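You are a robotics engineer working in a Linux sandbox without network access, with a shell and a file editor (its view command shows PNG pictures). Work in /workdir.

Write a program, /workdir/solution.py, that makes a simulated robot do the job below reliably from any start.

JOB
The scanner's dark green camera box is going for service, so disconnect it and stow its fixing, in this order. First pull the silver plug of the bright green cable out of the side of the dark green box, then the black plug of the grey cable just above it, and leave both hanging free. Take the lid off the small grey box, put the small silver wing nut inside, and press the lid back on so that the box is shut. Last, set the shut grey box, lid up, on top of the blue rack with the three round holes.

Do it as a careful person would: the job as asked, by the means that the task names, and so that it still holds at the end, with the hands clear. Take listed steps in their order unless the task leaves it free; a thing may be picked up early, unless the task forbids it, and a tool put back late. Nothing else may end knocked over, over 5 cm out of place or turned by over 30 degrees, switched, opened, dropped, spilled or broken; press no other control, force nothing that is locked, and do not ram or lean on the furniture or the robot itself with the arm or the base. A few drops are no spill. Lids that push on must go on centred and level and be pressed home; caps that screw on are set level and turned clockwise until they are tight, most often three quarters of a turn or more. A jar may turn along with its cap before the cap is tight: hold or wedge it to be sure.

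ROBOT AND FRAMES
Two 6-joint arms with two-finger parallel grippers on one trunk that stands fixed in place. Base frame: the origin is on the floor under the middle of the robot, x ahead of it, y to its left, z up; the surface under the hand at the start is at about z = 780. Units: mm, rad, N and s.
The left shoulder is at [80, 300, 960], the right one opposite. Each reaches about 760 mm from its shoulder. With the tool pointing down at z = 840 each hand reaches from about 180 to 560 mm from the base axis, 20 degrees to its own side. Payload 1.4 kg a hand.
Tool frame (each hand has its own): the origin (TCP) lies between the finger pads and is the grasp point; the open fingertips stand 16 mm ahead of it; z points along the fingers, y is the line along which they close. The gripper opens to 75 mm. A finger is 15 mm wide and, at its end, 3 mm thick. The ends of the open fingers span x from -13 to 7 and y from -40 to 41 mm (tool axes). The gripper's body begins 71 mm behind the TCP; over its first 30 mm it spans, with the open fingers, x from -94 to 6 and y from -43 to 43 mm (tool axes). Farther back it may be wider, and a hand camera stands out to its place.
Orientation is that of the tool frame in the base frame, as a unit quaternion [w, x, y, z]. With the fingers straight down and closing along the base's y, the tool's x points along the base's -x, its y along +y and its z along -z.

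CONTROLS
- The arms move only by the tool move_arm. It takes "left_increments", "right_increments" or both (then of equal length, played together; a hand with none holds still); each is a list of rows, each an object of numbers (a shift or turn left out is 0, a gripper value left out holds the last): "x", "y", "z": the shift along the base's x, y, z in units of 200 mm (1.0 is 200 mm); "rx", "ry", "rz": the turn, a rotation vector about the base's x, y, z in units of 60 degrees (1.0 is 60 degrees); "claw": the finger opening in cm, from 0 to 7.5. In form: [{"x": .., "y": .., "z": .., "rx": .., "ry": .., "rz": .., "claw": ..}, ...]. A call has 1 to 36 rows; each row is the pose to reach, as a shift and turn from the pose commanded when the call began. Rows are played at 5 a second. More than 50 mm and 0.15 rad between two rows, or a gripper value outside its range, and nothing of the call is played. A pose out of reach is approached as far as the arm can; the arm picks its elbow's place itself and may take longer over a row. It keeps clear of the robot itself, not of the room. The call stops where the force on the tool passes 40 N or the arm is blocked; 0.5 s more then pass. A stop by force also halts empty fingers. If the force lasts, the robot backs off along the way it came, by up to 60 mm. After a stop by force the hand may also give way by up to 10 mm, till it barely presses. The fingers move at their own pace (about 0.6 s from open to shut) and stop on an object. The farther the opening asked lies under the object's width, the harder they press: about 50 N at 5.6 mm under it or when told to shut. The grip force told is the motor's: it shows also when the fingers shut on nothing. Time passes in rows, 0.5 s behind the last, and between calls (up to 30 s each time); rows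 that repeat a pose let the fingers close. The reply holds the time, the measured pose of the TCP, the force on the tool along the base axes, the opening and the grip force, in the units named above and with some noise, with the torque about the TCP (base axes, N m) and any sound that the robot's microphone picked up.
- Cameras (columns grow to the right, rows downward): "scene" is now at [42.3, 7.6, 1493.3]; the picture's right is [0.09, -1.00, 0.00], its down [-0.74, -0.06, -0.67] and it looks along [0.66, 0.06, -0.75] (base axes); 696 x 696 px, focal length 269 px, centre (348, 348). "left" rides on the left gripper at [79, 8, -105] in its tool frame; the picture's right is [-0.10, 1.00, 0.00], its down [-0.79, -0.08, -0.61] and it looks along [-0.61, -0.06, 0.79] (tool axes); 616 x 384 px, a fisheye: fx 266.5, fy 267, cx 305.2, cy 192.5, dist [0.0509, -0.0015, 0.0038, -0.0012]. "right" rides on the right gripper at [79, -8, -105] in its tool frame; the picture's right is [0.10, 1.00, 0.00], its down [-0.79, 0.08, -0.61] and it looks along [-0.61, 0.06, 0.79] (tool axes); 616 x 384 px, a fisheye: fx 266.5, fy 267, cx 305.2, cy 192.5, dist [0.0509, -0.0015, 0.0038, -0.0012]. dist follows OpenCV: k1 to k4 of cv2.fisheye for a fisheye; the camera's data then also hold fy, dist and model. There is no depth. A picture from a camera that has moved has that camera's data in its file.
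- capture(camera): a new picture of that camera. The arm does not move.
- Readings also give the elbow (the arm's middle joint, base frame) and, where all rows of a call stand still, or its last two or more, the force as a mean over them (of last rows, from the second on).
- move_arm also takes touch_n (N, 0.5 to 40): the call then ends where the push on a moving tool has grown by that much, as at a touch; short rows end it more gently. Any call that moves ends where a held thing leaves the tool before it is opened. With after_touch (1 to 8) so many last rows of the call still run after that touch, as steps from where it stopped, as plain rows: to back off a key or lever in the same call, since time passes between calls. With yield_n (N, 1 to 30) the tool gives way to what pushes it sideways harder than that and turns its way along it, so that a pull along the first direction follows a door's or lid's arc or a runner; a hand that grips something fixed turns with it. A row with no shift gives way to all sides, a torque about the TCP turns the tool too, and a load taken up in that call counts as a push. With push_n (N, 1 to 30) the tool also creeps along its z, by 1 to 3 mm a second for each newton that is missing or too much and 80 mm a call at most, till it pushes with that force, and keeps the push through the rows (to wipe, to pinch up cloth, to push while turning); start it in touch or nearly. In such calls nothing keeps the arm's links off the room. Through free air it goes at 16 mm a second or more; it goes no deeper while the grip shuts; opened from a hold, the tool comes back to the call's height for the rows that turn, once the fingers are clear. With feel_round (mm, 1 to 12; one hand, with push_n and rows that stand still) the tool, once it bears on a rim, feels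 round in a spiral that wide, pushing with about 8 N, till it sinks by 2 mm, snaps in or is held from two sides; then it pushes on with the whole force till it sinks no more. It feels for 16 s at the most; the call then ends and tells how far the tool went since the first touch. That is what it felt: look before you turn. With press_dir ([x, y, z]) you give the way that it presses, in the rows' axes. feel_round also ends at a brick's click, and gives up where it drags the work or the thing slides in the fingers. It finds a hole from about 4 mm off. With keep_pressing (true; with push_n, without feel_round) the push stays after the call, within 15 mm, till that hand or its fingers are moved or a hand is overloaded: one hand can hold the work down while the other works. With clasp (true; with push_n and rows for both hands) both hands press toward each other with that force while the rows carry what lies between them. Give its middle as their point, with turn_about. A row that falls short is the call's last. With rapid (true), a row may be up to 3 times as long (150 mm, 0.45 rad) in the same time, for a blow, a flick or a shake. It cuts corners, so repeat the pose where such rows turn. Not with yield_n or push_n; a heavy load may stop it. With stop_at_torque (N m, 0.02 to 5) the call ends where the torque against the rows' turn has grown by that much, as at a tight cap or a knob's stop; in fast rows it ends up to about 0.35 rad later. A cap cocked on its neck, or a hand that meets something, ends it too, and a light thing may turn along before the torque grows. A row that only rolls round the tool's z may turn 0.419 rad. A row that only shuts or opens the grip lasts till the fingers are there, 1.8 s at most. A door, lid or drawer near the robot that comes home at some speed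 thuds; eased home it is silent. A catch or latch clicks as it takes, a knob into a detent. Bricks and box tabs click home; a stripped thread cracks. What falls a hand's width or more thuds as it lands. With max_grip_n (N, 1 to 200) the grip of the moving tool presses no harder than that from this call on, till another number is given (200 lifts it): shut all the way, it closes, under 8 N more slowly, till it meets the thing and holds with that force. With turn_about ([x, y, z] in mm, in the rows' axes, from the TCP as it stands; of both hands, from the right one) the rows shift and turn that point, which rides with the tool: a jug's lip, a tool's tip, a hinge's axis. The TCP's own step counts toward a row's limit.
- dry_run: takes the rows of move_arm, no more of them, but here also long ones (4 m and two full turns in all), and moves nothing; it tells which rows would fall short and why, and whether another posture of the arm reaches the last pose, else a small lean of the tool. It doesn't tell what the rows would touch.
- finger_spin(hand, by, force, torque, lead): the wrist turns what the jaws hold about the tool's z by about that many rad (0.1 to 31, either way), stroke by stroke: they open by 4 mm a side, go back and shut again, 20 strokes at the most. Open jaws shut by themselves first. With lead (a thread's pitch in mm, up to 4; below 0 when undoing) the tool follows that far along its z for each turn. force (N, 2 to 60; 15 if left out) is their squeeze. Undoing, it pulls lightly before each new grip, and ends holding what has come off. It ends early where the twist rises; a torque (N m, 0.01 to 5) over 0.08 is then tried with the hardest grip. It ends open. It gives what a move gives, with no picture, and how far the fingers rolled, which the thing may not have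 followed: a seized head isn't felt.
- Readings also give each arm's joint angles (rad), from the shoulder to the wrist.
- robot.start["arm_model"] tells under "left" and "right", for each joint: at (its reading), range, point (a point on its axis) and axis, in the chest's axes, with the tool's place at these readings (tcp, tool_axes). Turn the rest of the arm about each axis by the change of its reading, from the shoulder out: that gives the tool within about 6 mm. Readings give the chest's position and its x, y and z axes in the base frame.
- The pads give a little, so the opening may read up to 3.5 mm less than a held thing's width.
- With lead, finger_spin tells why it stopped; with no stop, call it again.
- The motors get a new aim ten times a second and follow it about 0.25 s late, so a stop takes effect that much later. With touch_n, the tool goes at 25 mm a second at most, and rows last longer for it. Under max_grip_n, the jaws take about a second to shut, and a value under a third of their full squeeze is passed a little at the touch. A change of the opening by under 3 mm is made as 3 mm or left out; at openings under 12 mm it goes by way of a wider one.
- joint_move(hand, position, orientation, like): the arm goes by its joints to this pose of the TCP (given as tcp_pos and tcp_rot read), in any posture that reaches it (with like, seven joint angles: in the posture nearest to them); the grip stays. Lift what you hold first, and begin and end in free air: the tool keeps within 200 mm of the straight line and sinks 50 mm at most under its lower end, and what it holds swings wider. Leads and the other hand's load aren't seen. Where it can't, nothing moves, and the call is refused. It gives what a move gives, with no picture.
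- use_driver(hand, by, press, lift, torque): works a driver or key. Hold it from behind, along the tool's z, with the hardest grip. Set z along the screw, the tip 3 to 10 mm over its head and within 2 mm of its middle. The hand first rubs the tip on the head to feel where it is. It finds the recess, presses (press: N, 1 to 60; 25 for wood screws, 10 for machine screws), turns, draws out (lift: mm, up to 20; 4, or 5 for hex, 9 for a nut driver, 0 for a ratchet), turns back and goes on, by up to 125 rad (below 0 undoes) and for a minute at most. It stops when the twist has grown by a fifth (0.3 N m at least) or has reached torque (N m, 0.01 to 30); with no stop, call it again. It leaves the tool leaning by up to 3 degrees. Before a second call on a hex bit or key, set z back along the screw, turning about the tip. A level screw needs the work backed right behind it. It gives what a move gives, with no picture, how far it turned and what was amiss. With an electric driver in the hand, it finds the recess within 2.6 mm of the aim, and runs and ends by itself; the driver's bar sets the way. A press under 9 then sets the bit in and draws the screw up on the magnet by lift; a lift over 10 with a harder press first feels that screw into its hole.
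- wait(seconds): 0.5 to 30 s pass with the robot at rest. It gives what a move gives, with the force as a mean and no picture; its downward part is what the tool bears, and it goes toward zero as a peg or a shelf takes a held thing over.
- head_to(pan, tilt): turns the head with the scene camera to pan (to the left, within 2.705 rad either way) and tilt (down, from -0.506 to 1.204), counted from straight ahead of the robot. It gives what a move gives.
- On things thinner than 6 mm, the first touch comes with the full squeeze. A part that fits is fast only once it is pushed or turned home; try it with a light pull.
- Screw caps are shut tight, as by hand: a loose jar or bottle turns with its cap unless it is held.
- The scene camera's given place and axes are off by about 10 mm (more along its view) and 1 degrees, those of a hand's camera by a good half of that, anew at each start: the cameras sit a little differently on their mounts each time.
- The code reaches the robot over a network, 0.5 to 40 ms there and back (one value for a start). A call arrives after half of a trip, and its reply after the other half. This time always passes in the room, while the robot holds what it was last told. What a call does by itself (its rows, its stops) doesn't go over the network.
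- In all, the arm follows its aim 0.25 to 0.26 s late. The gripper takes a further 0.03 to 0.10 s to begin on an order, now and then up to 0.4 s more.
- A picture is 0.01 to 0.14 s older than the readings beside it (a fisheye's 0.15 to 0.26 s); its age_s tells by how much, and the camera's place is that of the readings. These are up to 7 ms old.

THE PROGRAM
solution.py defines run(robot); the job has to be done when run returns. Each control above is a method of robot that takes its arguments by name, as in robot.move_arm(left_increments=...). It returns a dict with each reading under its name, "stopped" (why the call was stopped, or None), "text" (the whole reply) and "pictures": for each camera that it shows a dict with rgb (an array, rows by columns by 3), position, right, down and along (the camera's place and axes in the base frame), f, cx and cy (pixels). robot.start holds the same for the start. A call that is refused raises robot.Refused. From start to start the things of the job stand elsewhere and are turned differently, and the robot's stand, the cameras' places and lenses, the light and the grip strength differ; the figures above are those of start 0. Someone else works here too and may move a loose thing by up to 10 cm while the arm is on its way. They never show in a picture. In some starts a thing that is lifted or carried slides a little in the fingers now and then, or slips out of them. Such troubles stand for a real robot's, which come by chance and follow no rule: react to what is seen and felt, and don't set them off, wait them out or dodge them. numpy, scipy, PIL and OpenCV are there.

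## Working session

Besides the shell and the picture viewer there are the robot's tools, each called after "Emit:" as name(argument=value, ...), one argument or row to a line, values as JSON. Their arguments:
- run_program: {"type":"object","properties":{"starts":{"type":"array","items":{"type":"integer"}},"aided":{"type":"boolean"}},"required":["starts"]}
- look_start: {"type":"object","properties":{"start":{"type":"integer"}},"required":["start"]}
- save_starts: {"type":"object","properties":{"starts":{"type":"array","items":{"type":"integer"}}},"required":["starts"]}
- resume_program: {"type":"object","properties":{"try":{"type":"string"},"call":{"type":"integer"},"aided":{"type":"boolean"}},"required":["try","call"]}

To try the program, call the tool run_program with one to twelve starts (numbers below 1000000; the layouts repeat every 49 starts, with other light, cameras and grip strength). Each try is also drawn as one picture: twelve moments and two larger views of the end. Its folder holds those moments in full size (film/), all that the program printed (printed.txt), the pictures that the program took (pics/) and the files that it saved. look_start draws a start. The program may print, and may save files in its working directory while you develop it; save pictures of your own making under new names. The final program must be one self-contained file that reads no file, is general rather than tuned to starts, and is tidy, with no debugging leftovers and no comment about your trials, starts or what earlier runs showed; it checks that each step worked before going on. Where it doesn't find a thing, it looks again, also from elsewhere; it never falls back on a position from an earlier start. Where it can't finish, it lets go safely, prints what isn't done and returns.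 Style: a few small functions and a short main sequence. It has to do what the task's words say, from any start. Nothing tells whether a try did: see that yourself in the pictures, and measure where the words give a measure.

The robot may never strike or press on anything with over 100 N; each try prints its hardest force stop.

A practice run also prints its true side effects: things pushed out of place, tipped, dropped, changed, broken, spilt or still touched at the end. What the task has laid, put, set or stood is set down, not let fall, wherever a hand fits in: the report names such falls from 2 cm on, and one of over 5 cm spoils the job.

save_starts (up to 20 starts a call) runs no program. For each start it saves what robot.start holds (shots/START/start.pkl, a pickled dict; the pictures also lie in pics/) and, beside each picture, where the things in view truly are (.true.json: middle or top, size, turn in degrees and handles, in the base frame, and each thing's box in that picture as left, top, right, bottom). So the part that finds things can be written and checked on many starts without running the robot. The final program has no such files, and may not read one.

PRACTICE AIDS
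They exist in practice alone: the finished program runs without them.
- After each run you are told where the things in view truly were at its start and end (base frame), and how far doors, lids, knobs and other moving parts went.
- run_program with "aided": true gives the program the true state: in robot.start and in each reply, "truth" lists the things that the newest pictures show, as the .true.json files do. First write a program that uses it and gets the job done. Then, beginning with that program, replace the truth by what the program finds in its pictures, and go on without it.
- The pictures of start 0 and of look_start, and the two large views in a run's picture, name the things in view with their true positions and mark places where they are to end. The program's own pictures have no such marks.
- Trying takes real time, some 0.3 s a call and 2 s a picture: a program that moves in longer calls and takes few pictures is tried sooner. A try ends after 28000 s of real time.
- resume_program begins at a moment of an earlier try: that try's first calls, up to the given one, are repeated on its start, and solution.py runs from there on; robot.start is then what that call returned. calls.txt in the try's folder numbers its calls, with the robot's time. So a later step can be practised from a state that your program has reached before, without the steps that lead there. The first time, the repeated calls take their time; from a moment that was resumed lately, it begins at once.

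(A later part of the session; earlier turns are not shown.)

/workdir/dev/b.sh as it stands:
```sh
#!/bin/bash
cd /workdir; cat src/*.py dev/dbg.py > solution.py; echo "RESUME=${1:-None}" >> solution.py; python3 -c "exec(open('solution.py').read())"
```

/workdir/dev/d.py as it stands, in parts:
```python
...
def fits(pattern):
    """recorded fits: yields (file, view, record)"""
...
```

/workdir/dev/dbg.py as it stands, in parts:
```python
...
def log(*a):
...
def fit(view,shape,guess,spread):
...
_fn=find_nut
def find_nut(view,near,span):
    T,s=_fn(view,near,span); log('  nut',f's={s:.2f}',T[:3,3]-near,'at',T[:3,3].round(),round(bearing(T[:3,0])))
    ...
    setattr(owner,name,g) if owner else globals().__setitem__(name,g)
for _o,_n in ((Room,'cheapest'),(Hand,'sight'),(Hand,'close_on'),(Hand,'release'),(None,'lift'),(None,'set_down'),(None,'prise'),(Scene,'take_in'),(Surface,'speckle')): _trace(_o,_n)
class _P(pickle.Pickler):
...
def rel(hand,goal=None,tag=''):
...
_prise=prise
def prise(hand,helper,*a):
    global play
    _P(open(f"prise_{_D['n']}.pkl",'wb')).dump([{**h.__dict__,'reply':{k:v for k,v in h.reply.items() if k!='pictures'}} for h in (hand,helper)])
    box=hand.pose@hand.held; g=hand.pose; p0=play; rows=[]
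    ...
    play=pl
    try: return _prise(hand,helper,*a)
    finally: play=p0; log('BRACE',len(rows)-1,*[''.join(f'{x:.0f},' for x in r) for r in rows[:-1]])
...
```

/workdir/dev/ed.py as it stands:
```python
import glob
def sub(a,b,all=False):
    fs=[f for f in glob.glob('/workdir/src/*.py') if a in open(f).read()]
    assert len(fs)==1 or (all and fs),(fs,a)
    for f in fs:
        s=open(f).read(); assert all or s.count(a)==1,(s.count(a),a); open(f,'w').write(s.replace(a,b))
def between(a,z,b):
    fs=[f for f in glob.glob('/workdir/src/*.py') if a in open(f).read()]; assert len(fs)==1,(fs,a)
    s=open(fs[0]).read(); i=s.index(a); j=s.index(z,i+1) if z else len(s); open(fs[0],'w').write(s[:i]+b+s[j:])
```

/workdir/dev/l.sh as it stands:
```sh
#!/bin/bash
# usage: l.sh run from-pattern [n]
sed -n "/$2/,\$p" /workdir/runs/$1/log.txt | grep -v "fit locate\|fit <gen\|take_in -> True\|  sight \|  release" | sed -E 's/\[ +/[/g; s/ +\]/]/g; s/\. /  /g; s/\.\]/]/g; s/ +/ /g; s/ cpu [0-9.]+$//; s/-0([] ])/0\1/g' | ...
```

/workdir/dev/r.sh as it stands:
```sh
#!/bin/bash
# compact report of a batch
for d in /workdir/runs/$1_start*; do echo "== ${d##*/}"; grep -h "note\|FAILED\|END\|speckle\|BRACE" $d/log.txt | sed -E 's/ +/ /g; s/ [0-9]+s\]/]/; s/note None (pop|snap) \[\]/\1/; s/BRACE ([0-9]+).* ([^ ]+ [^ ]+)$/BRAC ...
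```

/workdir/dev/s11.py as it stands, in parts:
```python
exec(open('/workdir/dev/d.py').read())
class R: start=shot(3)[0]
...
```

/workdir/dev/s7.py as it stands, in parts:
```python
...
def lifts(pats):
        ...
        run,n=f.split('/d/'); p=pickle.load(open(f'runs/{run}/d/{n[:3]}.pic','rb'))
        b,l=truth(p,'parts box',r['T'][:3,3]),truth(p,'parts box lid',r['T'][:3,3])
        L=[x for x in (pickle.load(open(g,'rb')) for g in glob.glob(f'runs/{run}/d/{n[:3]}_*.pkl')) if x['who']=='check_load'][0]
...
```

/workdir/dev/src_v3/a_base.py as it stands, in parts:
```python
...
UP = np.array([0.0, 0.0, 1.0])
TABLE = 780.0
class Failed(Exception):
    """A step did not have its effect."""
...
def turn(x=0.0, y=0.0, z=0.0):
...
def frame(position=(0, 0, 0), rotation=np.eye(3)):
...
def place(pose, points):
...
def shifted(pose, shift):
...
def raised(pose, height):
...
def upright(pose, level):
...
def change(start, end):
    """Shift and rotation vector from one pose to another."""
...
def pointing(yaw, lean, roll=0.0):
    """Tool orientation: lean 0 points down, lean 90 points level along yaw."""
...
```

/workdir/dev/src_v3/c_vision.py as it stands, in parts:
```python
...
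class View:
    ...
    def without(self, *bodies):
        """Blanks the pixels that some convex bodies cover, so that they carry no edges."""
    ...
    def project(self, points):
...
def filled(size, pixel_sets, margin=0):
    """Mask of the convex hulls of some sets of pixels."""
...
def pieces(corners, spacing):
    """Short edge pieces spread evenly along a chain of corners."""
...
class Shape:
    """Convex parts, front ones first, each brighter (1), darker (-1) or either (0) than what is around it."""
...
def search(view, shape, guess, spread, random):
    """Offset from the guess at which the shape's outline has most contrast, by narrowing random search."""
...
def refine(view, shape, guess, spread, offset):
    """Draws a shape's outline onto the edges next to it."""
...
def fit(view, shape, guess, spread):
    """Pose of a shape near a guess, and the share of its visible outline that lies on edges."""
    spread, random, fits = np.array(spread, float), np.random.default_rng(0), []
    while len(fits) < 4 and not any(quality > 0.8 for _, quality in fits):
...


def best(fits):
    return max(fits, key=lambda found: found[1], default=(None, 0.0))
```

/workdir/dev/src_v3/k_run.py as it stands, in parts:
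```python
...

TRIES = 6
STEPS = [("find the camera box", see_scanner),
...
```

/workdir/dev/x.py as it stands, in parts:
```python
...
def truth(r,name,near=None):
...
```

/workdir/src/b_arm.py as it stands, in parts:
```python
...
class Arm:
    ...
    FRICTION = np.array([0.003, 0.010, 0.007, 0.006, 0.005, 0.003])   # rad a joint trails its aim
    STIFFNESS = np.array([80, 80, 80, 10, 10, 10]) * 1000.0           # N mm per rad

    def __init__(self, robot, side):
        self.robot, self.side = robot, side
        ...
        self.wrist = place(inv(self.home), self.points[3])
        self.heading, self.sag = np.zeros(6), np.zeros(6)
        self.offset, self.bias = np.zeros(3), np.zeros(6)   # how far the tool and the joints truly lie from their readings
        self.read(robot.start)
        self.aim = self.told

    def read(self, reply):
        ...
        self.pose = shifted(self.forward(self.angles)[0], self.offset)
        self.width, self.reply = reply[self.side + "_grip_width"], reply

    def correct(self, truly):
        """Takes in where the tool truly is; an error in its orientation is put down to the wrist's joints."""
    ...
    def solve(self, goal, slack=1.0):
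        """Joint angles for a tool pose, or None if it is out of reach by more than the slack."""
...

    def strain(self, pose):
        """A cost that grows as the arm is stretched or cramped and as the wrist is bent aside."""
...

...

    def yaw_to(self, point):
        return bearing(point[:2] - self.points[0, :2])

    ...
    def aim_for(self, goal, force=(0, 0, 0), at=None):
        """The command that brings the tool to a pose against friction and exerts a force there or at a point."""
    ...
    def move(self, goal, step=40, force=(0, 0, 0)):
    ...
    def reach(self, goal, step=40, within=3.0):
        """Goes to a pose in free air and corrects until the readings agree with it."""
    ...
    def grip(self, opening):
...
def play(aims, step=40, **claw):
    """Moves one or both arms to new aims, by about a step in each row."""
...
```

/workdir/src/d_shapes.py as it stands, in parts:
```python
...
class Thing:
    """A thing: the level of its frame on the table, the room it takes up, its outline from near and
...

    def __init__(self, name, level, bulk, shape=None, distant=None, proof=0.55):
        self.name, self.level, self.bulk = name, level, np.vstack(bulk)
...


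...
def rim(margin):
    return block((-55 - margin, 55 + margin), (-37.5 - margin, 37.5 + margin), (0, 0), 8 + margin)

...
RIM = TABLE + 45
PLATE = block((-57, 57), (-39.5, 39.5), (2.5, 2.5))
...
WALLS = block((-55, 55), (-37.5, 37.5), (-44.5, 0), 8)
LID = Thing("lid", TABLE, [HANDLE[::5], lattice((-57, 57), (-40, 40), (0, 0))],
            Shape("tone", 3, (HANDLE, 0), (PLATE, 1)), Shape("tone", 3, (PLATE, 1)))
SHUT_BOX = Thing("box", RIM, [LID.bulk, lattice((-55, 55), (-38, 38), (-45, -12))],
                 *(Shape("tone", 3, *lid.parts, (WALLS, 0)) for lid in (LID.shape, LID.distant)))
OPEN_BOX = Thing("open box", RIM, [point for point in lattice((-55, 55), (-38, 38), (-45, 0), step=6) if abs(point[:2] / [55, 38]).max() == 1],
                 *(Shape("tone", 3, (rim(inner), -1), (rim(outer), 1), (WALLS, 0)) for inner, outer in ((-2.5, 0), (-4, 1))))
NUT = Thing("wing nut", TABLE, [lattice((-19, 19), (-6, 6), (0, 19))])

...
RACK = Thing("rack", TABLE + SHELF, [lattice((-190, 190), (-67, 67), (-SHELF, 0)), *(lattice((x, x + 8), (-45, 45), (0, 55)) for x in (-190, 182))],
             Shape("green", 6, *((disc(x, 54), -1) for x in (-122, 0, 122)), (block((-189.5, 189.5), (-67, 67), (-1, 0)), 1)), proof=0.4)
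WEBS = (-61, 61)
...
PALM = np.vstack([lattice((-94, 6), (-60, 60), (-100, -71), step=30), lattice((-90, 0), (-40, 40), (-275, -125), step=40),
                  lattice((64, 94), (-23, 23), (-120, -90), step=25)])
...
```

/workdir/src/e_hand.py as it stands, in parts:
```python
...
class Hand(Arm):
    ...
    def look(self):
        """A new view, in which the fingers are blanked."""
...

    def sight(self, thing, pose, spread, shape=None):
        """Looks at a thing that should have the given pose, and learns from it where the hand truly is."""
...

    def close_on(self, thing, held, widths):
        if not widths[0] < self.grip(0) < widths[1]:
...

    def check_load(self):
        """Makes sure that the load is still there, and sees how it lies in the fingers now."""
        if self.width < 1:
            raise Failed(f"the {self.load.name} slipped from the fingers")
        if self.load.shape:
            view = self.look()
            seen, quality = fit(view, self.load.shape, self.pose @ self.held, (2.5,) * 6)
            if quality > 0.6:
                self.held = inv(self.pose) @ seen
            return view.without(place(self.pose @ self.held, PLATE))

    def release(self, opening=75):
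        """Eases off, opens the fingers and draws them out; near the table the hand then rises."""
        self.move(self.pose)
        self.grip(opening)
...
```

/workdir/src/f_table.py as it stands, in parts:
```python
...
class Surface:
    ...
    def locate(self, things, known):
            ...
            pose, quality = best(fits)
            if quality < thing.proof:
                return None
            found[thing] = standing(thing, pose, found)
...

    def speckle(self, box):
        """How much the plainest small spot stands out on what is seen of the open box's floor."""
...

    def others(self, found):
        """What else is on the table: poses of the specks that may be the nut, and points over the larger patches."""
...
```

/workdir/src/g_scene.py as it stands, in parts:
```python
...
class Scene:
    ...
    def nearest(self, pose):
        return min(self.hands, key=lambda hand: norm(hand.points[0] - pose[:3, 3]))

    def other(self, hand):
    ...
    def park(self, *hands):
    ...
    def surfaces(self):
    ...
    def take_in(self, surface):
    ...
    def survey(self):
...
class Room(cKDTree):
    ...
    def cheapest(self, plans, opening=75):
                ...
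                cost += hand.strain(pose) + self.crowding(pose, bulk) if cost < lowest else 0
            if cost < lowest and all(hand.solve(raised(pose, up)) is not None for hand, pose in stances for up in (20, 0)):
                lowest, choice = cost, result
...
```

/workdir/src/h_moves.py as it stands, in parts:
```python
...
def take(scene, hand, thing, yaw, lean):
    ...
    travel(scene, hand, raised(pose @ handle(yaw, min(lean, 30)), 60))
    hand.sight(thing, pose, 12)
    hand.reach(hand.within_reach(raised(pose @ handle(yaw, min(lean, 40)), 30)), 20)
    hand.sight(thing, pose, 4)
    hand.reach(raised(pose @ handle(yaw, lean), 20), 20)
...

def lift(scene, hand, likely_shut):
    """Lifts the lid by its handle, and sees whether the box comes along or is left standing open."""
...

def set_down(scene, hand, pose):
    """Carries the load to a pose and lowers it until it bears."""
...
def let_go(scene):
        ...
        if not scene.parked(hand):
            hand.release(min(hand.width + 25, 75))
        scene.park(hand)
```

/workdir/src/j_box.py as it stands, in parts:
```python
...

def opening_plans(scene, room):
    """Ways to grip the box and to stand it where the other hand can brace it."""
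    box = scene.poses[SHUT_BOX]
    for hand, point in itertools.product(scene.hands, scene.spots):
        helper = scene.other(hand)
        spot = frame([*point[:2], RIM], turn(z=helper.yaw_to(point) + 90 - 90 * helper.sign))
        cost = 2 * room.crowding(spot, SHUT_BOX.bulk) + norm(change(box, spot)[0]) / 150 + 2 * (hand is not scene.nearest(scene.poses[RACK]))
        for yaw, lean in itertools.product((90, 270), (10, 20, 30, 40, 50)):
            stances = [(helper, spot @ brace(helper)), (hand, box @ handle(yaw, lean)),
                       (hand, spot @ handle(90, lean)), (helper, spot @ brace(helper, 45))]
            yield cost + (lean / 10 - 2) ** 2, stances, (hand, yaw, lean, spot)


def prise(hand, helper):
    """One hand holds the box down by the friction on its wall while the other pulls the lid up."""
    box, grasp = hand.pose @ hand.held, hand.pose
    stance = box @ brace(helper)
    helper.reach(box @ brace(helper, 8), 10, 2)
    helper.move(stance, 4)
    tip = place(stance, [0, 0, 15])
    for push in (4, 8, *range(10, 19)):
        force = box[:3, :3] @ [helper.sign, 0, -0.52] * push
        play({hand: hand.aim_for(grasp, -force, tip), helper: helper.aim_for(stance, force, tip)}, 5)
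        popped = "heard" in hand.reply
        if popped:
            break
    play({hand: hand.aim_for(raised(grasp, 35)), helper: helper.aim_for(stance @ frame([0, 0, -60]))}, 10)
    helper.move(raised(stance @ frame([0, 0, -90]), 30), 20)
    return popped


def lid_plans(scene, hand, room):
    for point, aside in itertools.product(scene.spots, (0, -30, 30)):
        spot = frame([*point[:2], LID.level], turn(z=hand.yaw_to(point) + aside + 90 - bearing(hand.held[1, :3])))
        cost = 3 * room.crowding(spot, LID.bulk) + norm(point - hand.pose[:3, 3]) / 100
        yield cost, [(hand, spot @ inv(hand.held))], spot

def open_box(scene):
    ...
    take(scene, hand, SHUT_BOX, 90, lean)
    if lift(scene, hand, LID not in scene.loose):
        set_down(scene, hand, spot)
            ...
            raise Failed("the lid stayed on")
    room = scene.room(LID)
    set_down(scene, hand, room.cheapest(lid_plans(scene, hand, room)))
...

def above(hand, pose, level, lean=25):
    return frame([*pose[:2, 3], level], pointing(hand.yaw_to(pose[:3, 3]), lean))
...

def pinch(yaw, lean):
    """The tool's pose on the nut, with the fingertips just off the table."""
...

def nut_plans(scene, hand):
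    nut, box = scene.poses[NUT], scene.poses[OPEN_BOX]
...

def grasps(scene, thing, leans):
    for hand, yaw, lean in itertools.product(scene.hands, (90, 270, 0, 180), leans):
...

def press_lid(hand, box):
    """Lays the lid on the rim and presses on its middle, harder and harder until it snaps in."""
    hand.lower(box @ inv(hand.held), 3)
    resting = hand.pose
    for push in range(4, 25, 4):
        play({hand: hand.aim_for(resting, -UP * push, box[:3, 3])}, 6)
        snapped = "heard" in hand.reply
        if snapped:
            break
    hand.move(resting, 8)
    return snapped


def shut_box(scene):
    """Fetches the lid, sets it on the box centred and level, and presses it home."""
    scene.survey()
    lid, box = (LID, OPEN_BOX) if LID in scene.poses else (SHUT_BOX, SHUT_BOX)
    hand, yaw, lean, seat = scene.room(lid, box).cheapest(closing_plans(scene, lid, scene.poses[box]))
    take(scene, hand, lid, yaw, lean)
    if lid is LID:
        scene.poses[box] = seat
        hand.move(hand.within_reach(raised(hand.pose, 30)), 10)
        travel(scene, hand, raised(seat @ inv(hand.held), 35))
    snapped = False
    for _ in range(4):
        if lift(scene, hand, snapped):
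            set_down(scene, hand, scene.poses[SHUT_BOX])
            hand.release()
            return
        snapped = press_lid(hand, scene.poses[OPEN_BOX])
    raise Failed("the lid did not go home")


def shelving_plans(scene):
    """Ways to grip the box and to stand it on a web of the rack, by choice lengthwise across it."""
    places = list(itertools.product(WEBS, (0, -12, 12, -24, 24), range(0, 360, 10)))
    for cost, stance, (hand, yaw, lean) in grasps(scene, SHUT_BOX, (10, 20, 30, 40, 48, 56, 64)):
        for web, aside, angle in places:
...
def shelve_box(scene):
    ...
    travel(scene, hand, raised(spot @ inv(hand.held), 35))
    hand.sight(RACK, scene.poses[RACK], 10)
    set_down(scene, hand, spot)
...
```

View /workdir/pics/m1.png

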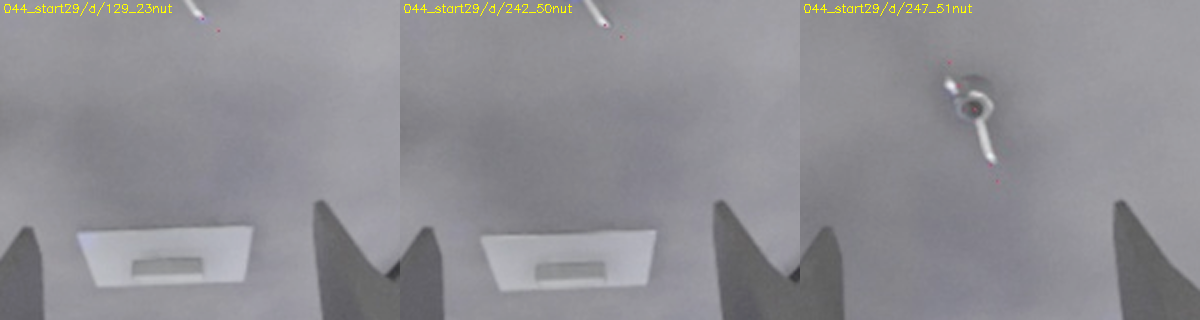

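```bash
cd /workdir; dev/l.sh 044_start11 "STEP set the" 20 | cut -c1-150; cat > /tmp/p.py <<'E'
import sys; sys.path.insert(0,'/workdir/dev')
from ed import *
# arm
sub('''        self.heading, self.sag = np.zeros(6), np.zeros(6)
        self.offset, self.bias = np.zeros(3), np.zeros(6)   # how far the tool and the joints truly lie from their readings
        self.read(robot.start)
        self.aim = self.told
''','''        self.heading, self.reply, self.heard = np.zeros(6), robot.start, ""
        self.forget()
        self.aim = self.told

    def forget(self, doubt=12):
        """Drops what was learnt: how far the tool and the joints truly lie from their readings and their aims."""
        self.offset, self.bias, self.sag, self.doubt = np.zeros(3), np.zeros(6), np.zeros(6), doubt
        self.read(self.reply)
''')
sub('''        self.width, self.reply = reply[self.side + "_grip_width"], reply
''','''        self.width, self.reply = reply[self.side + "_grip_width"], reply
        self.heard += str(reply.get("heard", ""))
''')
between('    def strain(self','    def yaw_to','''    def stretch(self, pose):
        return norm(place(pose, self.wrist) - self.offset - [*self.points[0, :2], self.points[1, 2]])

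    def strain(self, pose):
        """A cost that grows as the arm is stretched or cramped and as the wrist is bent aside."""
        stretch, aside = self.stretch(pose), turn(z=self.yaw_to(pose[:3, 3]))[:, 1] @ pose[:3, [0, 2]]
        if stretch > self.LONGEST:
            return np.inf
        return 100 / max(min(self.LONGEST + 5 - stretch, stretch - 170), 2) + 5 * aside @ aside

    def reaches(self, pose):
        """Whether the arm gets to a pose with its elbow bent and with the hand clear of its own shoulder."""
        clear = norm(place(pose, PALM)[:, :2] - self.offset[:2] - self.points[0, :2], axis=1).min() > 100
        return clear and self.stretch(pose) < self.LONGEST and self.solve(pose) is not None

    def within_reach(self, pose):
        """The pose, moved toward or away from the shoulder as far as the arm's reach demands."""
        outward = turn(z=self.yaw_to(pose[:3, 3]))[:, 0]
        for distance in sorted(range(-300, 200, 10), key=abs):
            if self.reaches(shifted(pose, outward * distance)):
                return shifted(pose, outward * distance)
        raise Failed(f"a pose is out of the {self.side} arm's reach")

    def distance_to(self, pose):
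        return norm(pose[:2, 3] - self.points[0, :2])

''')
sub('''# N mm per rad
''','''# N mm per rad
    LONGEST = 529                                                     # from the shoulder to the wrist
''')
sub('hand.solve(raised(pose, up)) is not None for hand, pose in stances for up in (20, 0)','hand.reaches(raised(pose, up)) for hand, pose in stances for up in (10, 0)')
sub('norm(hand.points[0] - pose[:3, 3])','hand.distance_to(pose)')
between('    def sight(self','    def close_on','''    def sight(self, thing, pose, shape=None):
        """Looks at a thing that should have the given pose, and learns from it where the hand truly is."""
        view = self.look()
        if self.load:
            view.without(place(self.pose @ self.held, self.load.bulk))
        seen, quality = fit(view, shape or thing.shape, pose, np.repeat([1, 1 / 3], 3) * self.doubt)
        shift, twist = change(pose, seen)
        if quality < thing.proof or norm(shift) > 4.5 * self.doubt or norm(twist) > 1.2 * self.doubt:
            raise Failed(f"the {thing.name} is not where it was seen")
        self.correct(pose @ inv(seen) @ self.pose)
        self.doubt, view.pose = 8, self.pose @ self.camera
        return view

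''')
sub('hand.sight(thing, pose, 12)','hand.sight(thing, pose)'); sub('hand.sight(thing, pose, 4)','hand.sight(thing, pose)')
sub('hand.sight(RACK, scene.poses[RACK], 10)','hand.sight(RACK, scene.poses[RACK])')
sub('proof=0.55','proof=0.5')
between('OPEN_BOX = Thing','NUT = Thing','''OPEN_BOX = Thing("open box", RIM, [pieces(np.array([[55, 38, z], [-55, 38, z], [-55, -38, z]]) * [side, side, 1], 6)[:, 0]
                                   for z in range(0, -45, -8) for side in (1, -1)],
                 *(Shape("tone", 3, (rim(inner), -1), (rim(outer), 1), (WALLS * [1, 1, 1.04], 0)) for inner, outer in ((-2.5, 0), (-4, 1))))
''')
sub('(0, 0), 8 + margin)','(0, 0), 8 + margin / 4)')
between('def lift(scene','def set_down','''def stands_open(scene, hand, likely):
    """Holds the lid above the box's place and looks whether the box stands there, open, or has come along."""
    box = scene.poses.get(SHUT_BOX, scene.poses.get(OPEN_BOX))
    hand.reach(hand.within_reach(raised(box @ inv(hand.held), 35)), 12)
    seen, quality = fit(hand.check_load(), OPEN_BOX.shape, box, (10, 10, 4, 0.05, 0.05, 5))
    if quality > (0.5 if likely else 0.7):
        box = upright(seen, RIM)
        hand.correct(box @ inv(seen) @ hand.pose)
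        hand.load, scene.poses = LID, {RACK: scene.poses[RACK], OPEN_BOX: box, LID: box}
        scene.loose.add(LID)
        return True
    return False


''')
sub('''            hand.release(min(hand.width + 25, 75))
''','''            hand.release(min(hand.width + 25, 75))
        hand.forget()
''')
between('def opening_plans','def lid_plans','''def opening_plans(scene, room):
    """Ways to grip the box and to stand it where the other hand can brace it."""
    box = scene.poses[SHUT_BOX]
    for hand, point in itertools.product(scene.hands, scene.spots):
        helper = scene.other(hand)
        spot = frame([*point[:2], RIM], turn(z=helper.yaw_to(point) + 90 - 90 * helper.sign))
        cost = (2 * room.crowding(spot, SHUT_BOX.bulk) + norm(change(box, spot)[0]) / 150
                + max(helper.distance_to(spot) - 580, 0) / 25 + 2 * (hand is not scene.nearest(scene.poses[RACK])))
        for yaw, lean in itertools.product((90, 270), (10, 20, 30, 40, 50)):
            stances = [(helper, spot @ brace(helper)), (hand, box @ handle(yaw, lean)),
                       (hand, spot @ handle(90, lean)), (helper, spot @ brace(helper, 45))]
            yield cost + (lean / 10 - 2) ** 2, stances, (hand, yaw, lean, spot)


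def prise(scene, hand):
    """The other hand holds the box down by the friction on its wall while this one pulls the lid up."""
    helper, box, grasp = scene.other(hand), hand.pose @ hand.held, hand.pose
    helper.forget(doubt=16)
    travel(scene, helper, raised(box @ brace(helper, 50), 75))
    helper.sight(SHUT_BOX, box, SHUT_BOX.distant)
    helper.grip(0)
    stance, hand.heard = box @ brace(helper), ""
    helper.reach(box @ brace(helper, 8), 10, 2)
    helper.move(stance, 4)
    for push in (4, 7, *range(9, 19)):
        force, tip = box[:3, :3] @ [helper.sign, 0, -0.52] * push, place(stance, [0, 0, 15])
        play({hand: hand.aim_for(grasp, -force, tip), helper: helper.aim_for(stance, force, tip)}, 5)
        if "pop" in hand.heard:
            break
    play({hand: hand.aim_for(raised(grasp, 35)), helper: helper.aim_for(stance @ frame([0, 0, -60]))}, 10)
    helper.move(raised(stance @ frame([0, 0, -90]), 30), 20)
    helper.forget()
    scene.park(helper)


''')
between('    if lift(scene, hand, LID not in','    room = scene.room(LID)','''    if not stands_open(scene, hand, likely=LID in scene.loose):
        set_down(scene, hand, spot)
        hand.move(raised(hand.pose, 2))
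        prise(scene, hand)
        if not stands_open(scene, hand, likely="pop" in hand.heard):
            raise Failed("the lid stayed on")
''')
between('def above(hand','def pinch','''def hover(scene, hand, pose):
    travel(scene, hand, frame([*pose[:2, 3], TABLE + 115], pointing(hand.yaw_to(pose[:3, 3]), 10)))


def peer(scene, hand):
    """Looks into the open box and tells whether a small thing stands out on its floor."""
    if OPEN_BOX not in scene.poses:
        raise Failed("the box is not open")
    box = scene.poses[OPEN_BOX]
    scene.park(scene.other(hand))
    hover(scene, hand, box)
    return speckle(hand.sight(OPEN_BOX, box), box) > 0.45


def stowed(scene):
    scene.survey()
    return OPEN_BOX in scene.poses and peer(scene, scene.nearest(scene.poses[OPEN_BOX]))


def seek_nut(scene):
    """Looks closely at one speck after another, by choice with a hand that reaches the box too; gives that hand."""
    for surface in scene.surfaces():
        if scene.take_in(surface) and OPEN_BOX in scene.poses:
            box = scene.poses[OPEN_BOX]
            for speck in [speck for speck in scene.specks if norm(change(box, speck)[0]) < 500][:3]:
                hand = min(scene.hands, key=lambda hand: max(hand.distance_to(speck), min(hand.distance_to(box), 630)))
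                peer(scene, hand)
                hover(scene, hand, speck)
                scene.poses[NUT], score = find_nut(hand.look(), speck[:3, 3], 40)
                if score > 0.3:
                    return hand
                scene.park(hand)
    raise Failed("the wing nut is not to be seen")


''')
sub('''    if OPEN_BOX not in scene.poses:
        raise Failed("the box is not open")
''','')
between('def nut_plans','def grasps','''def nut_plans(scene, hand, room):
    """Ways to grip the nut and to stand it in the box or, failing that, where the other hand can fetch it."""
    halfway = min(map(frame, scene.spots), key=lambda spot: room.crowding(spot, NUT.bulk) + max(
        either.distance_to(spot) for either in scene.hands) / 10)
    turns = {0: 0, 15: 1, 165: 1, 30: 3, 150: 3, 90: 6}
    for yaw, flip, lean, angle in itertools.product(turns, (0, 180), (5, 15, 25, 33, 40), range(0, 360, 15)):
        for cost, spot in ((0, raised(scene.poses[OPEN_BOX], -43)), (60, halfway)):
            grasp, bed = pinch(yaw + flip, lean), spot @ frame(rotation=turn(z=angle))
            yield cost + turns[yaw] + (lean / 10 - 1.5) ** 2, [(hand, scene.poses[NUT] @ grasp), (hand, bed @ grasp)], (grasp, bed)


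def stow_nut(scene):
    """Finds the nut, picks it up and stands it on the floor of the open box."""
    if NUT in scene.loose and stowed(scene):
        return
    hand = seek_nut(scene)
    room, nut = scene.room(NUT), scene.poses[NUT]
    grasp, bed = room.cheapest(nut_plans(scene, hand, room), 45)
    travel(scene, hand, raised(nut @ grasp, 55))
    seen, score = find_nut(hand.look(), nut[:3, 3], 20)
    if score < 0.3:
        raise Failed("the wing nut is not where it was seen")
    nut[:3, 3] = seen[:3, 3]
    hand.grip(52)
    hand.reach(raised(nut @ grasp, 22), 15, 2)
    hand.lower(nut @ grasp, 1)
    hand.close_on(NUT, inv(grasp), (1, 42))
    scene.loose.add(NUT)
    hand.move(hand.within_reach(raised(hand.pose, 30)), 10)
    set_down(scene, hand, bed)
    hand.release(hand.width + 12)
    if not stowed(scene):
        raise Failed("the wing nut is not in the box yet")


''')
between('    def speckle(self','    def others(self','')
sub('''def find_nut(view''','''def speckle(view, box):
    """How much the plainest small spot stands out on what is seen of the open box's floor."""
    tone = np.log(cv2.GaussianBlur(view.rgb.mean(2), (0, 0), 1) + 10)
    mouth, floor = (filled(tone.shape, [view.project(place(box, ring))]) for ring in (rim(-8), rim(-3) - 35 * UP))
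    high, low = (cv2.morphologyEx(tone, way, np.ones((9, 9))) for way in (cv2.MORPH_CLOSE, cv2.MORPH_OPEN))
    return (high - low)[mouth & floor & np.isfinite(view.channels["tone"])].max(initial=0)


def find_nut(view''')
between('def press_lid','def shelving_plans','''def press_lid(hand, box):
    """Lays the lid on the rim and presses on its middle, harder and harder until it snaps in."""
    hand.heard = ""
    hand.lower(box @ inv(hand.held), 3)
    resting = hand.pose
    for push in range(4, 25, 4):
        play({hand: hand.aim_for(resting, -UP * push, box[:3, 3])}, 6)
        if "snap" in hand.heard:
            break
    hand.move(resting, 8)


def shut_box(scene):
    """Fetches the lid, sets it on the box centred and level, presses it home and tries it by lifting."""
    scene.survey()
    lid, box = (LID, OPEN_BOX) if LID in scene.poses else (SHUT_BOX, SHUT_BOX)
    hand, yaw, lean, seat = scene.room(lid, box).cheapest(closing_plans(scene, lid, scene.poses[box]))
    take(scene, hand, lid, yaw, lean)
    if lid is LID:
        scene.poses[box] = seat
        hand.move(hand.within_reach(raised(hand.pose, 30)), 10)
        travel(scene, hand, raised(seat @ inv(hand.held), 35))
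    presses = 0
    while stands_open(scene, hand, likely="snap" not in hand.heard):
        if presses == 5:
            raise Failed("the lid did not go home")
        press_lid(hand, scene.poses[OPEN_BOX])
        presses += 1
    if lid is LID and not presses:
        raise Failed("the open box is not where it was seen")
    scene.loose.discard(LID)
    hand.load, scene.poses = SHUT_BOX, {RACK: scene.poses[RACK], SHUT_BOX: scene.poses[hand.load]}
    set_down(scene, hand, scene.poses[SHUT_BOX])
    hand.release()


''')
sub('TRIES = 6','TRIES = 8')
E
python3 /tmp/p.py; python3 - <<'E'
s=open('/workdir/dev/dbg.py').read()
s=s.replace("(None,'lift')","(None,'stands_open')").replace("(Surface,'speckle')","(None,'speckle')").replace('TRIES=3','TRIES=5')
s=s.replace("def prise(hand,helper,*a):\n    global play\n","def prise(scene,hand):\n    global play; helper=scene.other(hand)\n").replace("_prise(hand,helper,*a)","_prise(scene,hand)")
s+='''_press=press_lid
def press_lid(hand,box):
    low=hand.lower
    def lower(g,b): low(g,b); log('REST',*change(g,hand.pose)); ('truth' in hand.robot.start) and rel(hand)
    hand.lower=lower
    try: _press(hand,box)
    finally: del hand.lower
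'''
open('/workdir/dev/dbg.py','w').write(s)
E
dev/b.sh
```

```text
[235 302s] STEP set the box on the rack
[240 309s] TRUE box [430, 165, 802] -131.0 0 | nut [434, 166, 794] -37.0 0
[240 309s] cheapest -> (left, 90, 64, [724.4 46 871] [0 0 -94.7]) 
[249 320s] TRUE lid [430, 165, 835] -129.0 0
[249 320s] fit sight box q=0.94 [2.1 3.3 0.4] [0.7 2.9 0.9] at [455 177 825] -128
[253 323s] fit sight box q=0.88 [-0.7 0.6 -0.1] [-0.2 -0.1 0.2] at [452 175 825] -128
[258 329s] close_on left box [9.9 1.2 14] [115.9 -0.2 -90] (44, 54) -> | now [445.3 178.7 840] [-179.7 64.1 141.5] w 48.8 
[267 340s] TRUE box [697, 41, 878] -98.0 1 | nut [700, 44, 869] -3.0 1 | lid [697, 41, 911] -95.0 1
[267 340s] fit sight rack q=0.45 [2.8 -7.1 1.6] [-0.6 -0.2 -0.2] at [771 -4 828] 135
[274 347s] TRUE box [699, 34, 870] -98.0 0 | nut [702, 37, 861] -4.0 0 | lid [699, 35, 903] -96.0 0
[274 347s] fit check_load box q=0.72 [0 0.3 2.8] [-0.2 -4.4 -2.1] at [724 45 899] -97
[280 355s] set_down left [724.4 46 871] [0 0 -94.7] -> | now [720.6 43.5 897.9] [-176.7 63.5 -179.7] w 48.8 
[289 368s] TRUE box [687, 40, 848] -96.0 0 | nut [690, 43, 840] -1.0 0
[290 368s] END
```

```bash
cd /workdir; for t in lid openbox box rack; do echo -n "$t: "; grep -h "fit locate $t " runs/0{37,39,44}*/log.txt | sed -E 's/.*q=([0-9.]+).*/\1/' | awk '{h[int($1*20)]++} END{for(i=0;i<=21;i++) if(h[i]) printf "%.2f:%d ", i/20, h[i]; print ""}'; done; cat > dev/s12.py <<'E'
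exec(open('/workdir/dev/d.py').read())
for pat in ['039*','044*']:
  for f,v,r in fits(pat+'/d/*lid'):
    if r['who']=='check_load':
        T,q=refine(v,LID.shape,r['guess'],np.array([1.5]*3+[.1]*3),np.zeros(6)); l=truth(pickle.load(open('runs/'+f[:f.rindex('_')]+'.pic','rb')),'parts box lid',T[:3,3])
        print(f[4:f.rindex('_')],f"{r['q']:.2f} {q:.2f}",change(r['guess'],r['T'])[1]@T[:3,:3],'tilt wide/tight/true',*[round(norm(change(upright(X,0),X)[1])) for X in (r['T'],T)],l['tilt'])
E
python3 dev/s12.py | sed -E 's/ +/ /g; s/tilt wide.tight.true/|/' | paste - -
```

```text
lid: 0.30:1 0.35:1 0.40:3 0.45:5 0.50:10 0.60:3 0.65:1 0.70:3 0.95:9 1.00:22 
openbox: 0.20:1 0.25:2 0.30:9 0.35:9 0.40:3 0.45:6 0.50:3 0.55:1 0.60:2 0.65:1 0.70:1 0.75:3 0.80:12 0.85:10 0.90:4 
box: 0.25:2 0.30:2 0.35:2 0.40:4 0.45:10 0.50:8 0.55:4 0.60:2 0.70:1 0.75:4 0.80:6 0.85:7 0.90:3 
rack: 0.25:6 0.30:2 0.35:10 0.40:5 0.50:2 0.55:1 0.60:1 0.65:18 0.70:9 0.75:15 0.80:21 0.85:34 0.90:6 
start1/d/274 0.88 0.87 [-0.2 0.3 0. ] | 1 0 4	start1/d/353 0.82 0.74 [ 0.8 -0.1 -0.4] | 1 0 1
start1/d/365 0.81 0.65 [ 1.7 -0.4 -0.2] | 2 0 1	start1/d/373 0.79 0.73 [-0.7 0.7 0.1] | 1 0 3
start13/d/068 0.89 0.59 [-4.4 0.5 0.1] | 3 2 10	start5/d/108 0.66 0.77 [-0.2 -0.5 -0.3] | 1 0 1
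start5/d/198 0.82 0.81 [ 0.1 0.2 -0.2] | 0 0 1	start5/d/209 0.82 0.83 [-0.2 0.2 0.1] | 1 0 1
start8/d/095 0.89 0.71 [ 1. -1.8 -0.2] | 2 0 2	start8/d/176 0.74 0.64 [-0.3 1.6 0.4] | 2 0 0
start8/d/191 0.74 0.72 [-0.2 0.2 0.1] | 0 0 2	start8/d/202 0.76 0.75 [ 0.2 -0.9 0. ] | 1 0 2
start11/d/090 0.88 0.86 [ 0.4 -0.1 -0.2] | 1 0 1	start11/d/197 0.87 0.73 [-1.2 -0.2 0.7] | 1 1 1
start11/d/209 0.92 0.28 [-7.5 0.1 0.1] | 7 0 0	start11/d/220 0.85 0.63 [-3.2 -0.1 0.1] | 3 0 2
start13/d/094 0.95 0.95 [0.2 0.6 0.4] | 1 0 2	start13/d/197 0.64 0.62 [-0.1 1. -0.1] | 1 0 1
start13/d/209 0.64 0.52 [-1.8 -1.4 -0.3] | 2 0 3	start13/d/221 0.65 0.54 [-2.8 2.4 0.4] | 4 0 3
start13/d/233 0.56 0.40 [-3.8 0.3 -0.4] | 4 0 5	start13/d/249 0.60 0.43 [-3.7 -0.4 -0.7] | 4 0 6
start13/d/289 0.68 0.60 [-0.3 -0. 0.7] | 0 0 2	start2/d/099 0.80 0.56 [-4. 2.2 2.5] | 4 1 5
start2/d/176 0.83 0.78 [ 0.3 1. -0.9] | 1 0 1	start2/d/188 0.84 0.84 [ 0.2 -0.3 -0.1] | 0 0 1
start2/d/199 0.93 0.90 [-0.3 -0.8 0.2] | 1 0 1	start29/d/106 0.90 0.88 [-0.7 0.4 0. ] | 1 0 5
start29/d/295 0.81 0.85 [-0. 0.1 0.1] | 0 0 1	start29/d/307 0.84 0.54 [-3.8 -0.1 0.3] | 4 0 3
start29/d/319 0.82 0.46 [-5.3 -1.3 -0.1] | 5 0 4	start29/d/333 0.89 0.47 [-4.6 0.1 0.9] | 5 0 6
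start29/d/353 0.79 0.66 [-1.7 0.4 0.6] | 1 2 11	start3/d/093 0.69 0.81 [-4.9 -2.7 -1.3] | 5 0 1
```

```bash
cd /workdir; cat > /tmp/p.py <<'E'
import sys; sys.path.insert(0,'/workdir/dev')
from ed import *
between('    spread, random, fits = np.array','def best(','''    spread, random = np.array(spread, float), np.random.default_rng(0)
    fits = [refine(view, shape, guess, spread, np.zeros(6))]
    while len(fits) < 5 and best(fits)[1] < 0.8:
        fits.append(refine(view, shape, guess, spread, search(view, shape, guess, spread, random)))
    return best(fits)


''')
sub('proof=0.5)','proof=0.48)'); sub('proof=0.4)','proof=0.35)')
sub('Shape("tone", 3, (PLATE, 1)))','Shape("tone", 3, (PLATE, 1)), proof=0.6)')
sub('            if quality < thing.proof:\n                return None','            if quality < thing.proof + 0.1:\n                return None')
between('    def check_load','    def release','''    def check_load(self):
        if self.width < 1:
            raise Failed(f"the {self.load.name} slipped from the fingers")

    def look_past_lid(self):
        """Sees how the lid lies in the fingers now; gives the view with the lid blanked."""
        view = self.look()
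        self.check_load()
        seen, quality = fit(view, LID.shape, self.pose @ self.held, (3,) * 6)
        if quality > 0.55:
            self.held = inv(self.pose) @ seen
        return view.without(place(self.pose @ self.held, PLATE))

''')
sub('fit(hand.check_load(), OPEN','fit(hand.look_past_lid(), OPEN')
sub('def stands_open(scene, hand, likely):','def stands_open(scene, hand):')
sub('(0.5 if likely else 0.7)','(0.5 if LID in scene.loose else 0.7)')
sub(', likely=LID in scene.loose','');sub(', likely="pop" in hand.heard','');sub(', likely="snap" not in hand.heard','')
sub('''        if "pop" in hand.heard:
''','''        if "pop" in hand.heard:
            scene.loose.add(LID)
''')
sub('''        if "snap" in hand.heard:
''','''        if "snap" in hand.heard:
            scene.loose.discard(LID)
''')
sub('def press_lid(hand, box):','def press_lid(scene, hand):'); sub('''    hand.heard = ""
    hand.lower(box''','''    box, hand.heard = scene.poses[OPEN_BOX], ""
    hand.lower(box''');sub('press_lid(hand, scene.poses[OPEN_BOX])','press_lid(scene, hand)')
E
python3 /tmp/p.py; sed -i 's/def press_lid(hand,box)/def press_lid(scene,hand)/; s/_press(hand,box)/_press(scene,hand)/' dev/dbg.py; sed -i 's/speckle\\|BRACE"/speckle\\|BRACE\\|REL"/; s/s\/stopped in row\/\//s\/stopped in row\/\/; s\/REL +\\| \\(array\\((.*)\\), (.*), \\[.*\/REL \\1 \\2\/; s\/FAILED Failed\/F\/; s\/a move was stopped: \/\/; s\/the force on the tool passed.*stop\\)\/FORCE\/; \/note  *[0-9]+ \\(\/d/' dev/r.sh; dev/r.sh 044 | tail -1; dev/b.sh
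```

```text
[13] pop [30] pop [80] pop [82] BRACE 1 25,-1,-5,-23,3, [139] F(' 1 (left hand): FORCE') ['stow_nut', 'set_down', 'travel', 'reach', 'move', 'play'] [142] F(' 1 (left hand): FORCE') ['let_go', 'set_down', 'travel', 'move', 'play'] [162] spk 0.21  [165] spk 0.20  [171] spk 0.19  [177] spk 0.12  [203] F('the wing nut is not where it was seen') ['stow_nut'] [212] spk 0.20  [215] spk 0.21  [221] spk 0.28  [227] spk 0.15  [246] F('it is out of reach') ['stow_nut', 'cheapest'] [250] F(' 4 (left hand): FORCE') ['let_go', 'release', 'move', 'play'] [257] END cpu 85 
```

Emit:
run_program(
  starts=[3,13,29,16,31,4],
  aided=true,
)

```text
start 3: the program ran to its end; ended at 360 s after 281 calls; force stops 0; side effects: none; picture: runs/045_start3/film.png
truly, at the start (base frame, mm): data plug middle [700.0, 176.0, 1226.0], turned -120.0 degrees; trigger plug middle [709.0, 181.0, 1268.0], turned -120.0 degrees; parts box middle [461.0, -100.0, 802.0], turned -90.0 degrees; wing nut middle [568.0, 76.0, 790.0], turned -82.0 degrees; blue component rack middle [706.0, -293.0, 830.0], turned 90.0 degrees; parts box lid middle [461.0, 350.0, 835.0], turned -90.0 degrees; parts box middle [461.0, 350.0, 802.0], turned -90.0 degrees; parts box lid middle [461.0, -100.0, 835.0], turned -90.0 degrees; spray can button middle [705.0, 565.0, 927.0], slid to -0.0 (shut 0.0, open 4.0); matting spray can middle [705.0, 565.0, 848.0], turned -90.0 degrees; black scanner lead middle [812.0, 397.0, 937.0]; gauge block middle [470.0, 720.0, 794.0], turned -85.0 degrees
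truly, at the end (base frame, mm): data plug middle [703.0, 195.0, 1178.0], turned -129.0 degrees; trigger plug middle [706.0, 187.0, 1242.0], turned -125.0 degrees; parts box middle [705.0, -356.0, 848.0], turned -101.0 degrees; wing nut middle [701.0, -349.0, 840.0], turned 171.0 degrees; blue component rack middle [706.0, -293.0, 830.0], turned 90.0 degrees
truly, parts that move: spray can button slides from 0 (shut) to 4 (open) mm: -0 at the start, -0 to -0 on the way, -0 at the end; camera box data socket slides from 0 (shut) to 0 (open) mm: -0 at the start, -0 to -0 on the way, 0 at the end; camera box trigger socket slides from 0 (shut) to 0 (open) mm: 0 at the start, 0 to 0 on the way, 0 at the end
The job is done.

start 13: the program ran to its end; ended at 313 s after 241 calls; force stops 0; side effects: none; picture: runs/045_start13/film.png
truly, at the start (base frame, mm): data plug middle [655.0, -335.0, 1226.0], turned -165.0 degrees; trigger plug middle [665.0, -338.0, 1268.0], turned -165.0 degrees; parts box middle [366.0, -436.0, 802.0], turned -135.0 degrees; wing nut middle [477.0, -320.0, 790.0], turned -57.0 degrees; blue component rack middle [511.0, -663.0, 830.0], turned 47.0 degrees; parts box lid middle [366.0, -436.0, 835.0], turned -135.0 degrees; parts box lid middle [684.0, -118.0, 835.0], turned -135.0 degrees; parts box middle [684.0, -118.0, 802.0], turned -135.0 degrees; camera box data socket middle [663.0, -368.0, 1226.0], slid to -0.0 (shut 0.0, open 0.0)
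truly, at the end (base frame, mm): data plug middle [670.0, -323.0, 1178.0], turned -174.0 degrees; trigger plug middle [664.0, -328.0, 1238.0], turned -175.0 degrees; parts box middle [471.0, -710.0, 848.0], turned -134.0 degrees; wing nut middle [472.0, -708.0, 840.0], turned -44.0 degrees; blue component rack middle [511.0, -663.0, 830.0], turned 47.0 degrees
truly, parts that move: camera box data socket slides from 0 (shut) to 0 (open) mm: -0 at the start, -0 to -0 on the way, 0 at the end; camera box trigger socket slides from 0 (shut) to 0 (open) mm: 0 at the start, 0 to 0 on the way, 0 at the end; spray can button slides from 0 (shut) to 4 (open) mm: -0 at the start, -0 to -0 on the way, -0 at the end; turning ring rack turns from 0 (shut) to 180 (open) degrees: -0 at the start, -0 to -0 on the way, -0 at the end
The job is done.

start 29: the program ran to its end; ended at 399 s after 314 calls; force stops 1, the hardest at 40 N; side effects: none; picture: runs/045_start29/film.png
truly, at the start (base frame, mm): data plug middle [335.0, 655.0, 1226.0], turned -75.0 degrees; trigger plug middle [338.0, 665.0, 1268.0], turned -75.0 degrees; parts box middle [419.0, 348.0, 802.0], turned -45.0 degrees; wing nut middle [296.0, 419.0, 790.0], turned -110.0 degrees; blue component rack middle [735.0, 352.0, 830.0], turned 42.0 degrees; parts box lid middle [419.0, 348.0, 835.0], turned -45.0 degrees
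truly, at the end (base frame, mm): data plug middle [323.0, 670.0, 1178.0], turned -84.0 degrees; trigger plug middle [332.0, 666.0, 1242.0], turned -80.0 degrees; parts box middle [690.0, 309.0, 848.0], turned -101.0 degrees; blue component rack middle [735.0, 352.0, 830.0], turned 42.0 degrees; parts box lid middle [100.0, 666.0, 835.0], turned -45.0 degrees; parts box middle [100.0, 666.0, 802.0], turned -45.0 degrees
truly, parts that move: camera box data socket slides from 0 (shut) to 0 (open) mm: -0 at the start, -0 to -0 on the way, 0 at the end; camera box trigger socket slides from 0 (shut) to 0 (open) mm: 0 at the start, 0 to 0 on the way, 0 at the end; spray can button slides from 0 (shut) to 4 (open) mm: -0 at the start, -0 to -0 on the way, -0 at the end
Could not take the lid off the box: a move was stopped: stopped in row 2 (right hand): the force on the tool passed its limit at 40 N (the readings are from after the stop); the commanded pose is now the measured one
The job is done.

start 16: the program ran to its end; ended at 551 s after 245 calls; force stops 0; side effects: none; picture: runs/045_start16/film.png
truly, at the start (base frame, mm): data plug middle [650.0, 276.0, 1226.0], turned -120.0 degrees; trigger plug middle [659.0, 281.0, 1268.0], turned -120.0 degrees; parts box middle [460.0, -136.0, 802.0], turned -90.0 degrees; wing nut middle [518.0, -110.0, 790.0], turned 90.0 degrees; blue component rack middle [717.0, -244.0, 830.0], turned 74.0 degrees; parts box lid middle [460.0, 314.0, 835.0], turned -90.0 degrees; parts box middle [460.0, 314.0, 802.0], turned -90.0 degrees; parts box lid middle [460.0, -136.0, 835.0], turned -90.0 degrees; black scanner lead middle [762.0, 497.0, 937.0]; black link cable middle [707.0, 439.0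, 1161.0]; green data cable middle [654.0, 341.0, 1241.0]; camera box data socket middle [679.0, 259.0, 1226.0], slid to -0.0 (shut 0.0, open 0.0)
truly, at the end (base frame, mm): data plug middle [653.0, 295.0, 1178.0], turned -129.0 degrees; trigger plug middle [661.0, 287.0, 1238.0], turned -120.0 degrees; parts box middle [488.0, -76.0, 810.0], turned -39.0 degrees; blue component rack middle [717.0, -244.0, 830.0], turned 74.0 degrees
truly, parts that move: camera box data socket slides from 0 (shut) to 0 (open) mm: -0 at the start, -0 to -0 on the way, 0 at the end; camera box trigger socket slides from 0 (shut) to 0 (open) mm: 0 at the start, 0 to 0 on the way, 0 at the end
Could not put the wing nut in the box: the wing nut is not to be seen
Could not put the wing nut in the box: the wing nut is not to be seen
Could not put the wing nut in the box: the wing nut is not to be seen
Could not put the wing nut in the box: the wing nut is not to be seen
Could not put the wing nut in the box: the wing nut is not to be seen
Not done: put the wing nut in the box; press the lid on; set the box on the rack

start 31: the program ran to its end; ended at 433 s after 311 calls; force stops 0; side effects: none; picture: runs/045_start31/film.png
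truly, at the start (base frame, mm): data plug middle [700.0, 226.0, 1226.0], turned -120.0 degrees; trigger plug middle [709.0, 231.0, 1268.0], turned -120.0 degrees; parts box middle [510.0, 21.0, 802.0], turned -90.0 degrees; wing nut middle [599.0, 234.0, 790.0], turned -140.0 degrees; blue component rack middle [639.0, -178.0, 830.0], turned 172.0 degrees; parts box lid middle [510.0, 471.0, 835.0], turned -90.0 degrees; parts box middle [510.0, 471.0, 802.0], turned -90.0 degrees; parts box lid middle [510.0, 21.0, 835.0], turned -90.0 degrees; black scanner lead middle [812.0, 447.0, 937.0]; matting spray can middle [705.0, 615.0, 848.0], turned -90.0 degrees; spray can button middle [705.0, 615.0, 927.0], slid to -0.0 (shut 0.0, open 4.0)
truly, at the end (base frame, mm): data plug middle [703.0, 245.0, 1178.0], turned -129.0 degrees; trigger plug middle [706.0, 236.0, 1243.0], turned -125.0 degrees; parts box middle [587.0, -165.0, 848.0], turned -138.0 degrees; blue component rack middle [639.0, -178.0, 830.0], turned 171.0 degrees
truly, parts that move: spray can button slides from 0 (shut) to 4 (open) mm: -0 at the start, -0 to -0 on the way, -0 at the end; camera box data socket slides from 0 (shut) to 0 (open) mm: -0 at the start, -0 to -0 on the way, 0 at the end; camera box trigger socket slides from 0 (shut) to 0 (open) mm: 0 at the start, 0 to 0 on the way, 0 at the end
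The job is done.

start 4: the program ran to its end; ended at 353 s after 257 calls; force stops 0; side effects: none; picture: runs/045_start4/film.png
truly, at the start (base frame, mm): data plug middle [650.0, 276.0, 1226.0], turned -120.0 degrees; trigger plug middle [659.0, 281.0, 1268.0], turned -120.0 degrees; parts box middle [460.0, 32.0, 802.0], turned -90.0 degrees; wing nut middle [447.0, 193.0, 790.0], turned 170.0 degrees; blue component rack middle [667.0, -184.0, 830.0], turned -14.0 degrees; parts box lid middle [460.0, 482.0, 835.0], turned -90.0 degrees; parts box middle [460.0, 482.0, 802.0], turned -90.0 degrees; parts box lid middle [460.0, 32.0, 835.0], turned -90.0 degrees; black scanner lead middle [762.0, 497.0, 937.0]; black link cable middle [707.0, 439.0, 1161.0]; green data cable middle [654.0, 341.0, 1241.0]; camera box data socket middle [679.0, 259.0, 1226.0], slid to -0.0 (shut 0.0, open 0.0)
truly, at the end (base frame, mm): data plug middle [652.0, 295.0, 1178.0], turned -129.0 degrees; trigger plug middle [656.0, 286.0, 1243.0], turned -125.0 degrees; parts box middle [607.0, -172.0, 848.0], turned -144.0 degrees; blue component rack middle [667.0, -184.0, 830.0], turned -14.0 degrees; parts box lid middle [460.0, 482.0, 835.0], turned -90.0 degrees
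truly, parts that move: camera box data socket slides from 0 (shut) to 0 (open) mm: -0 at the start, -0 to -0 on the way, 0 at the end; camera box trigger socket slides from 0 (shut) to 0 (open) mm: 0 at the start, 0 to 0 on the way, 0 at the end; spray can button slides from 0 (shut) to 4 (open) mm: -0 at the start, -0 to -0 on the way, -0 at the end
The job is done.
```

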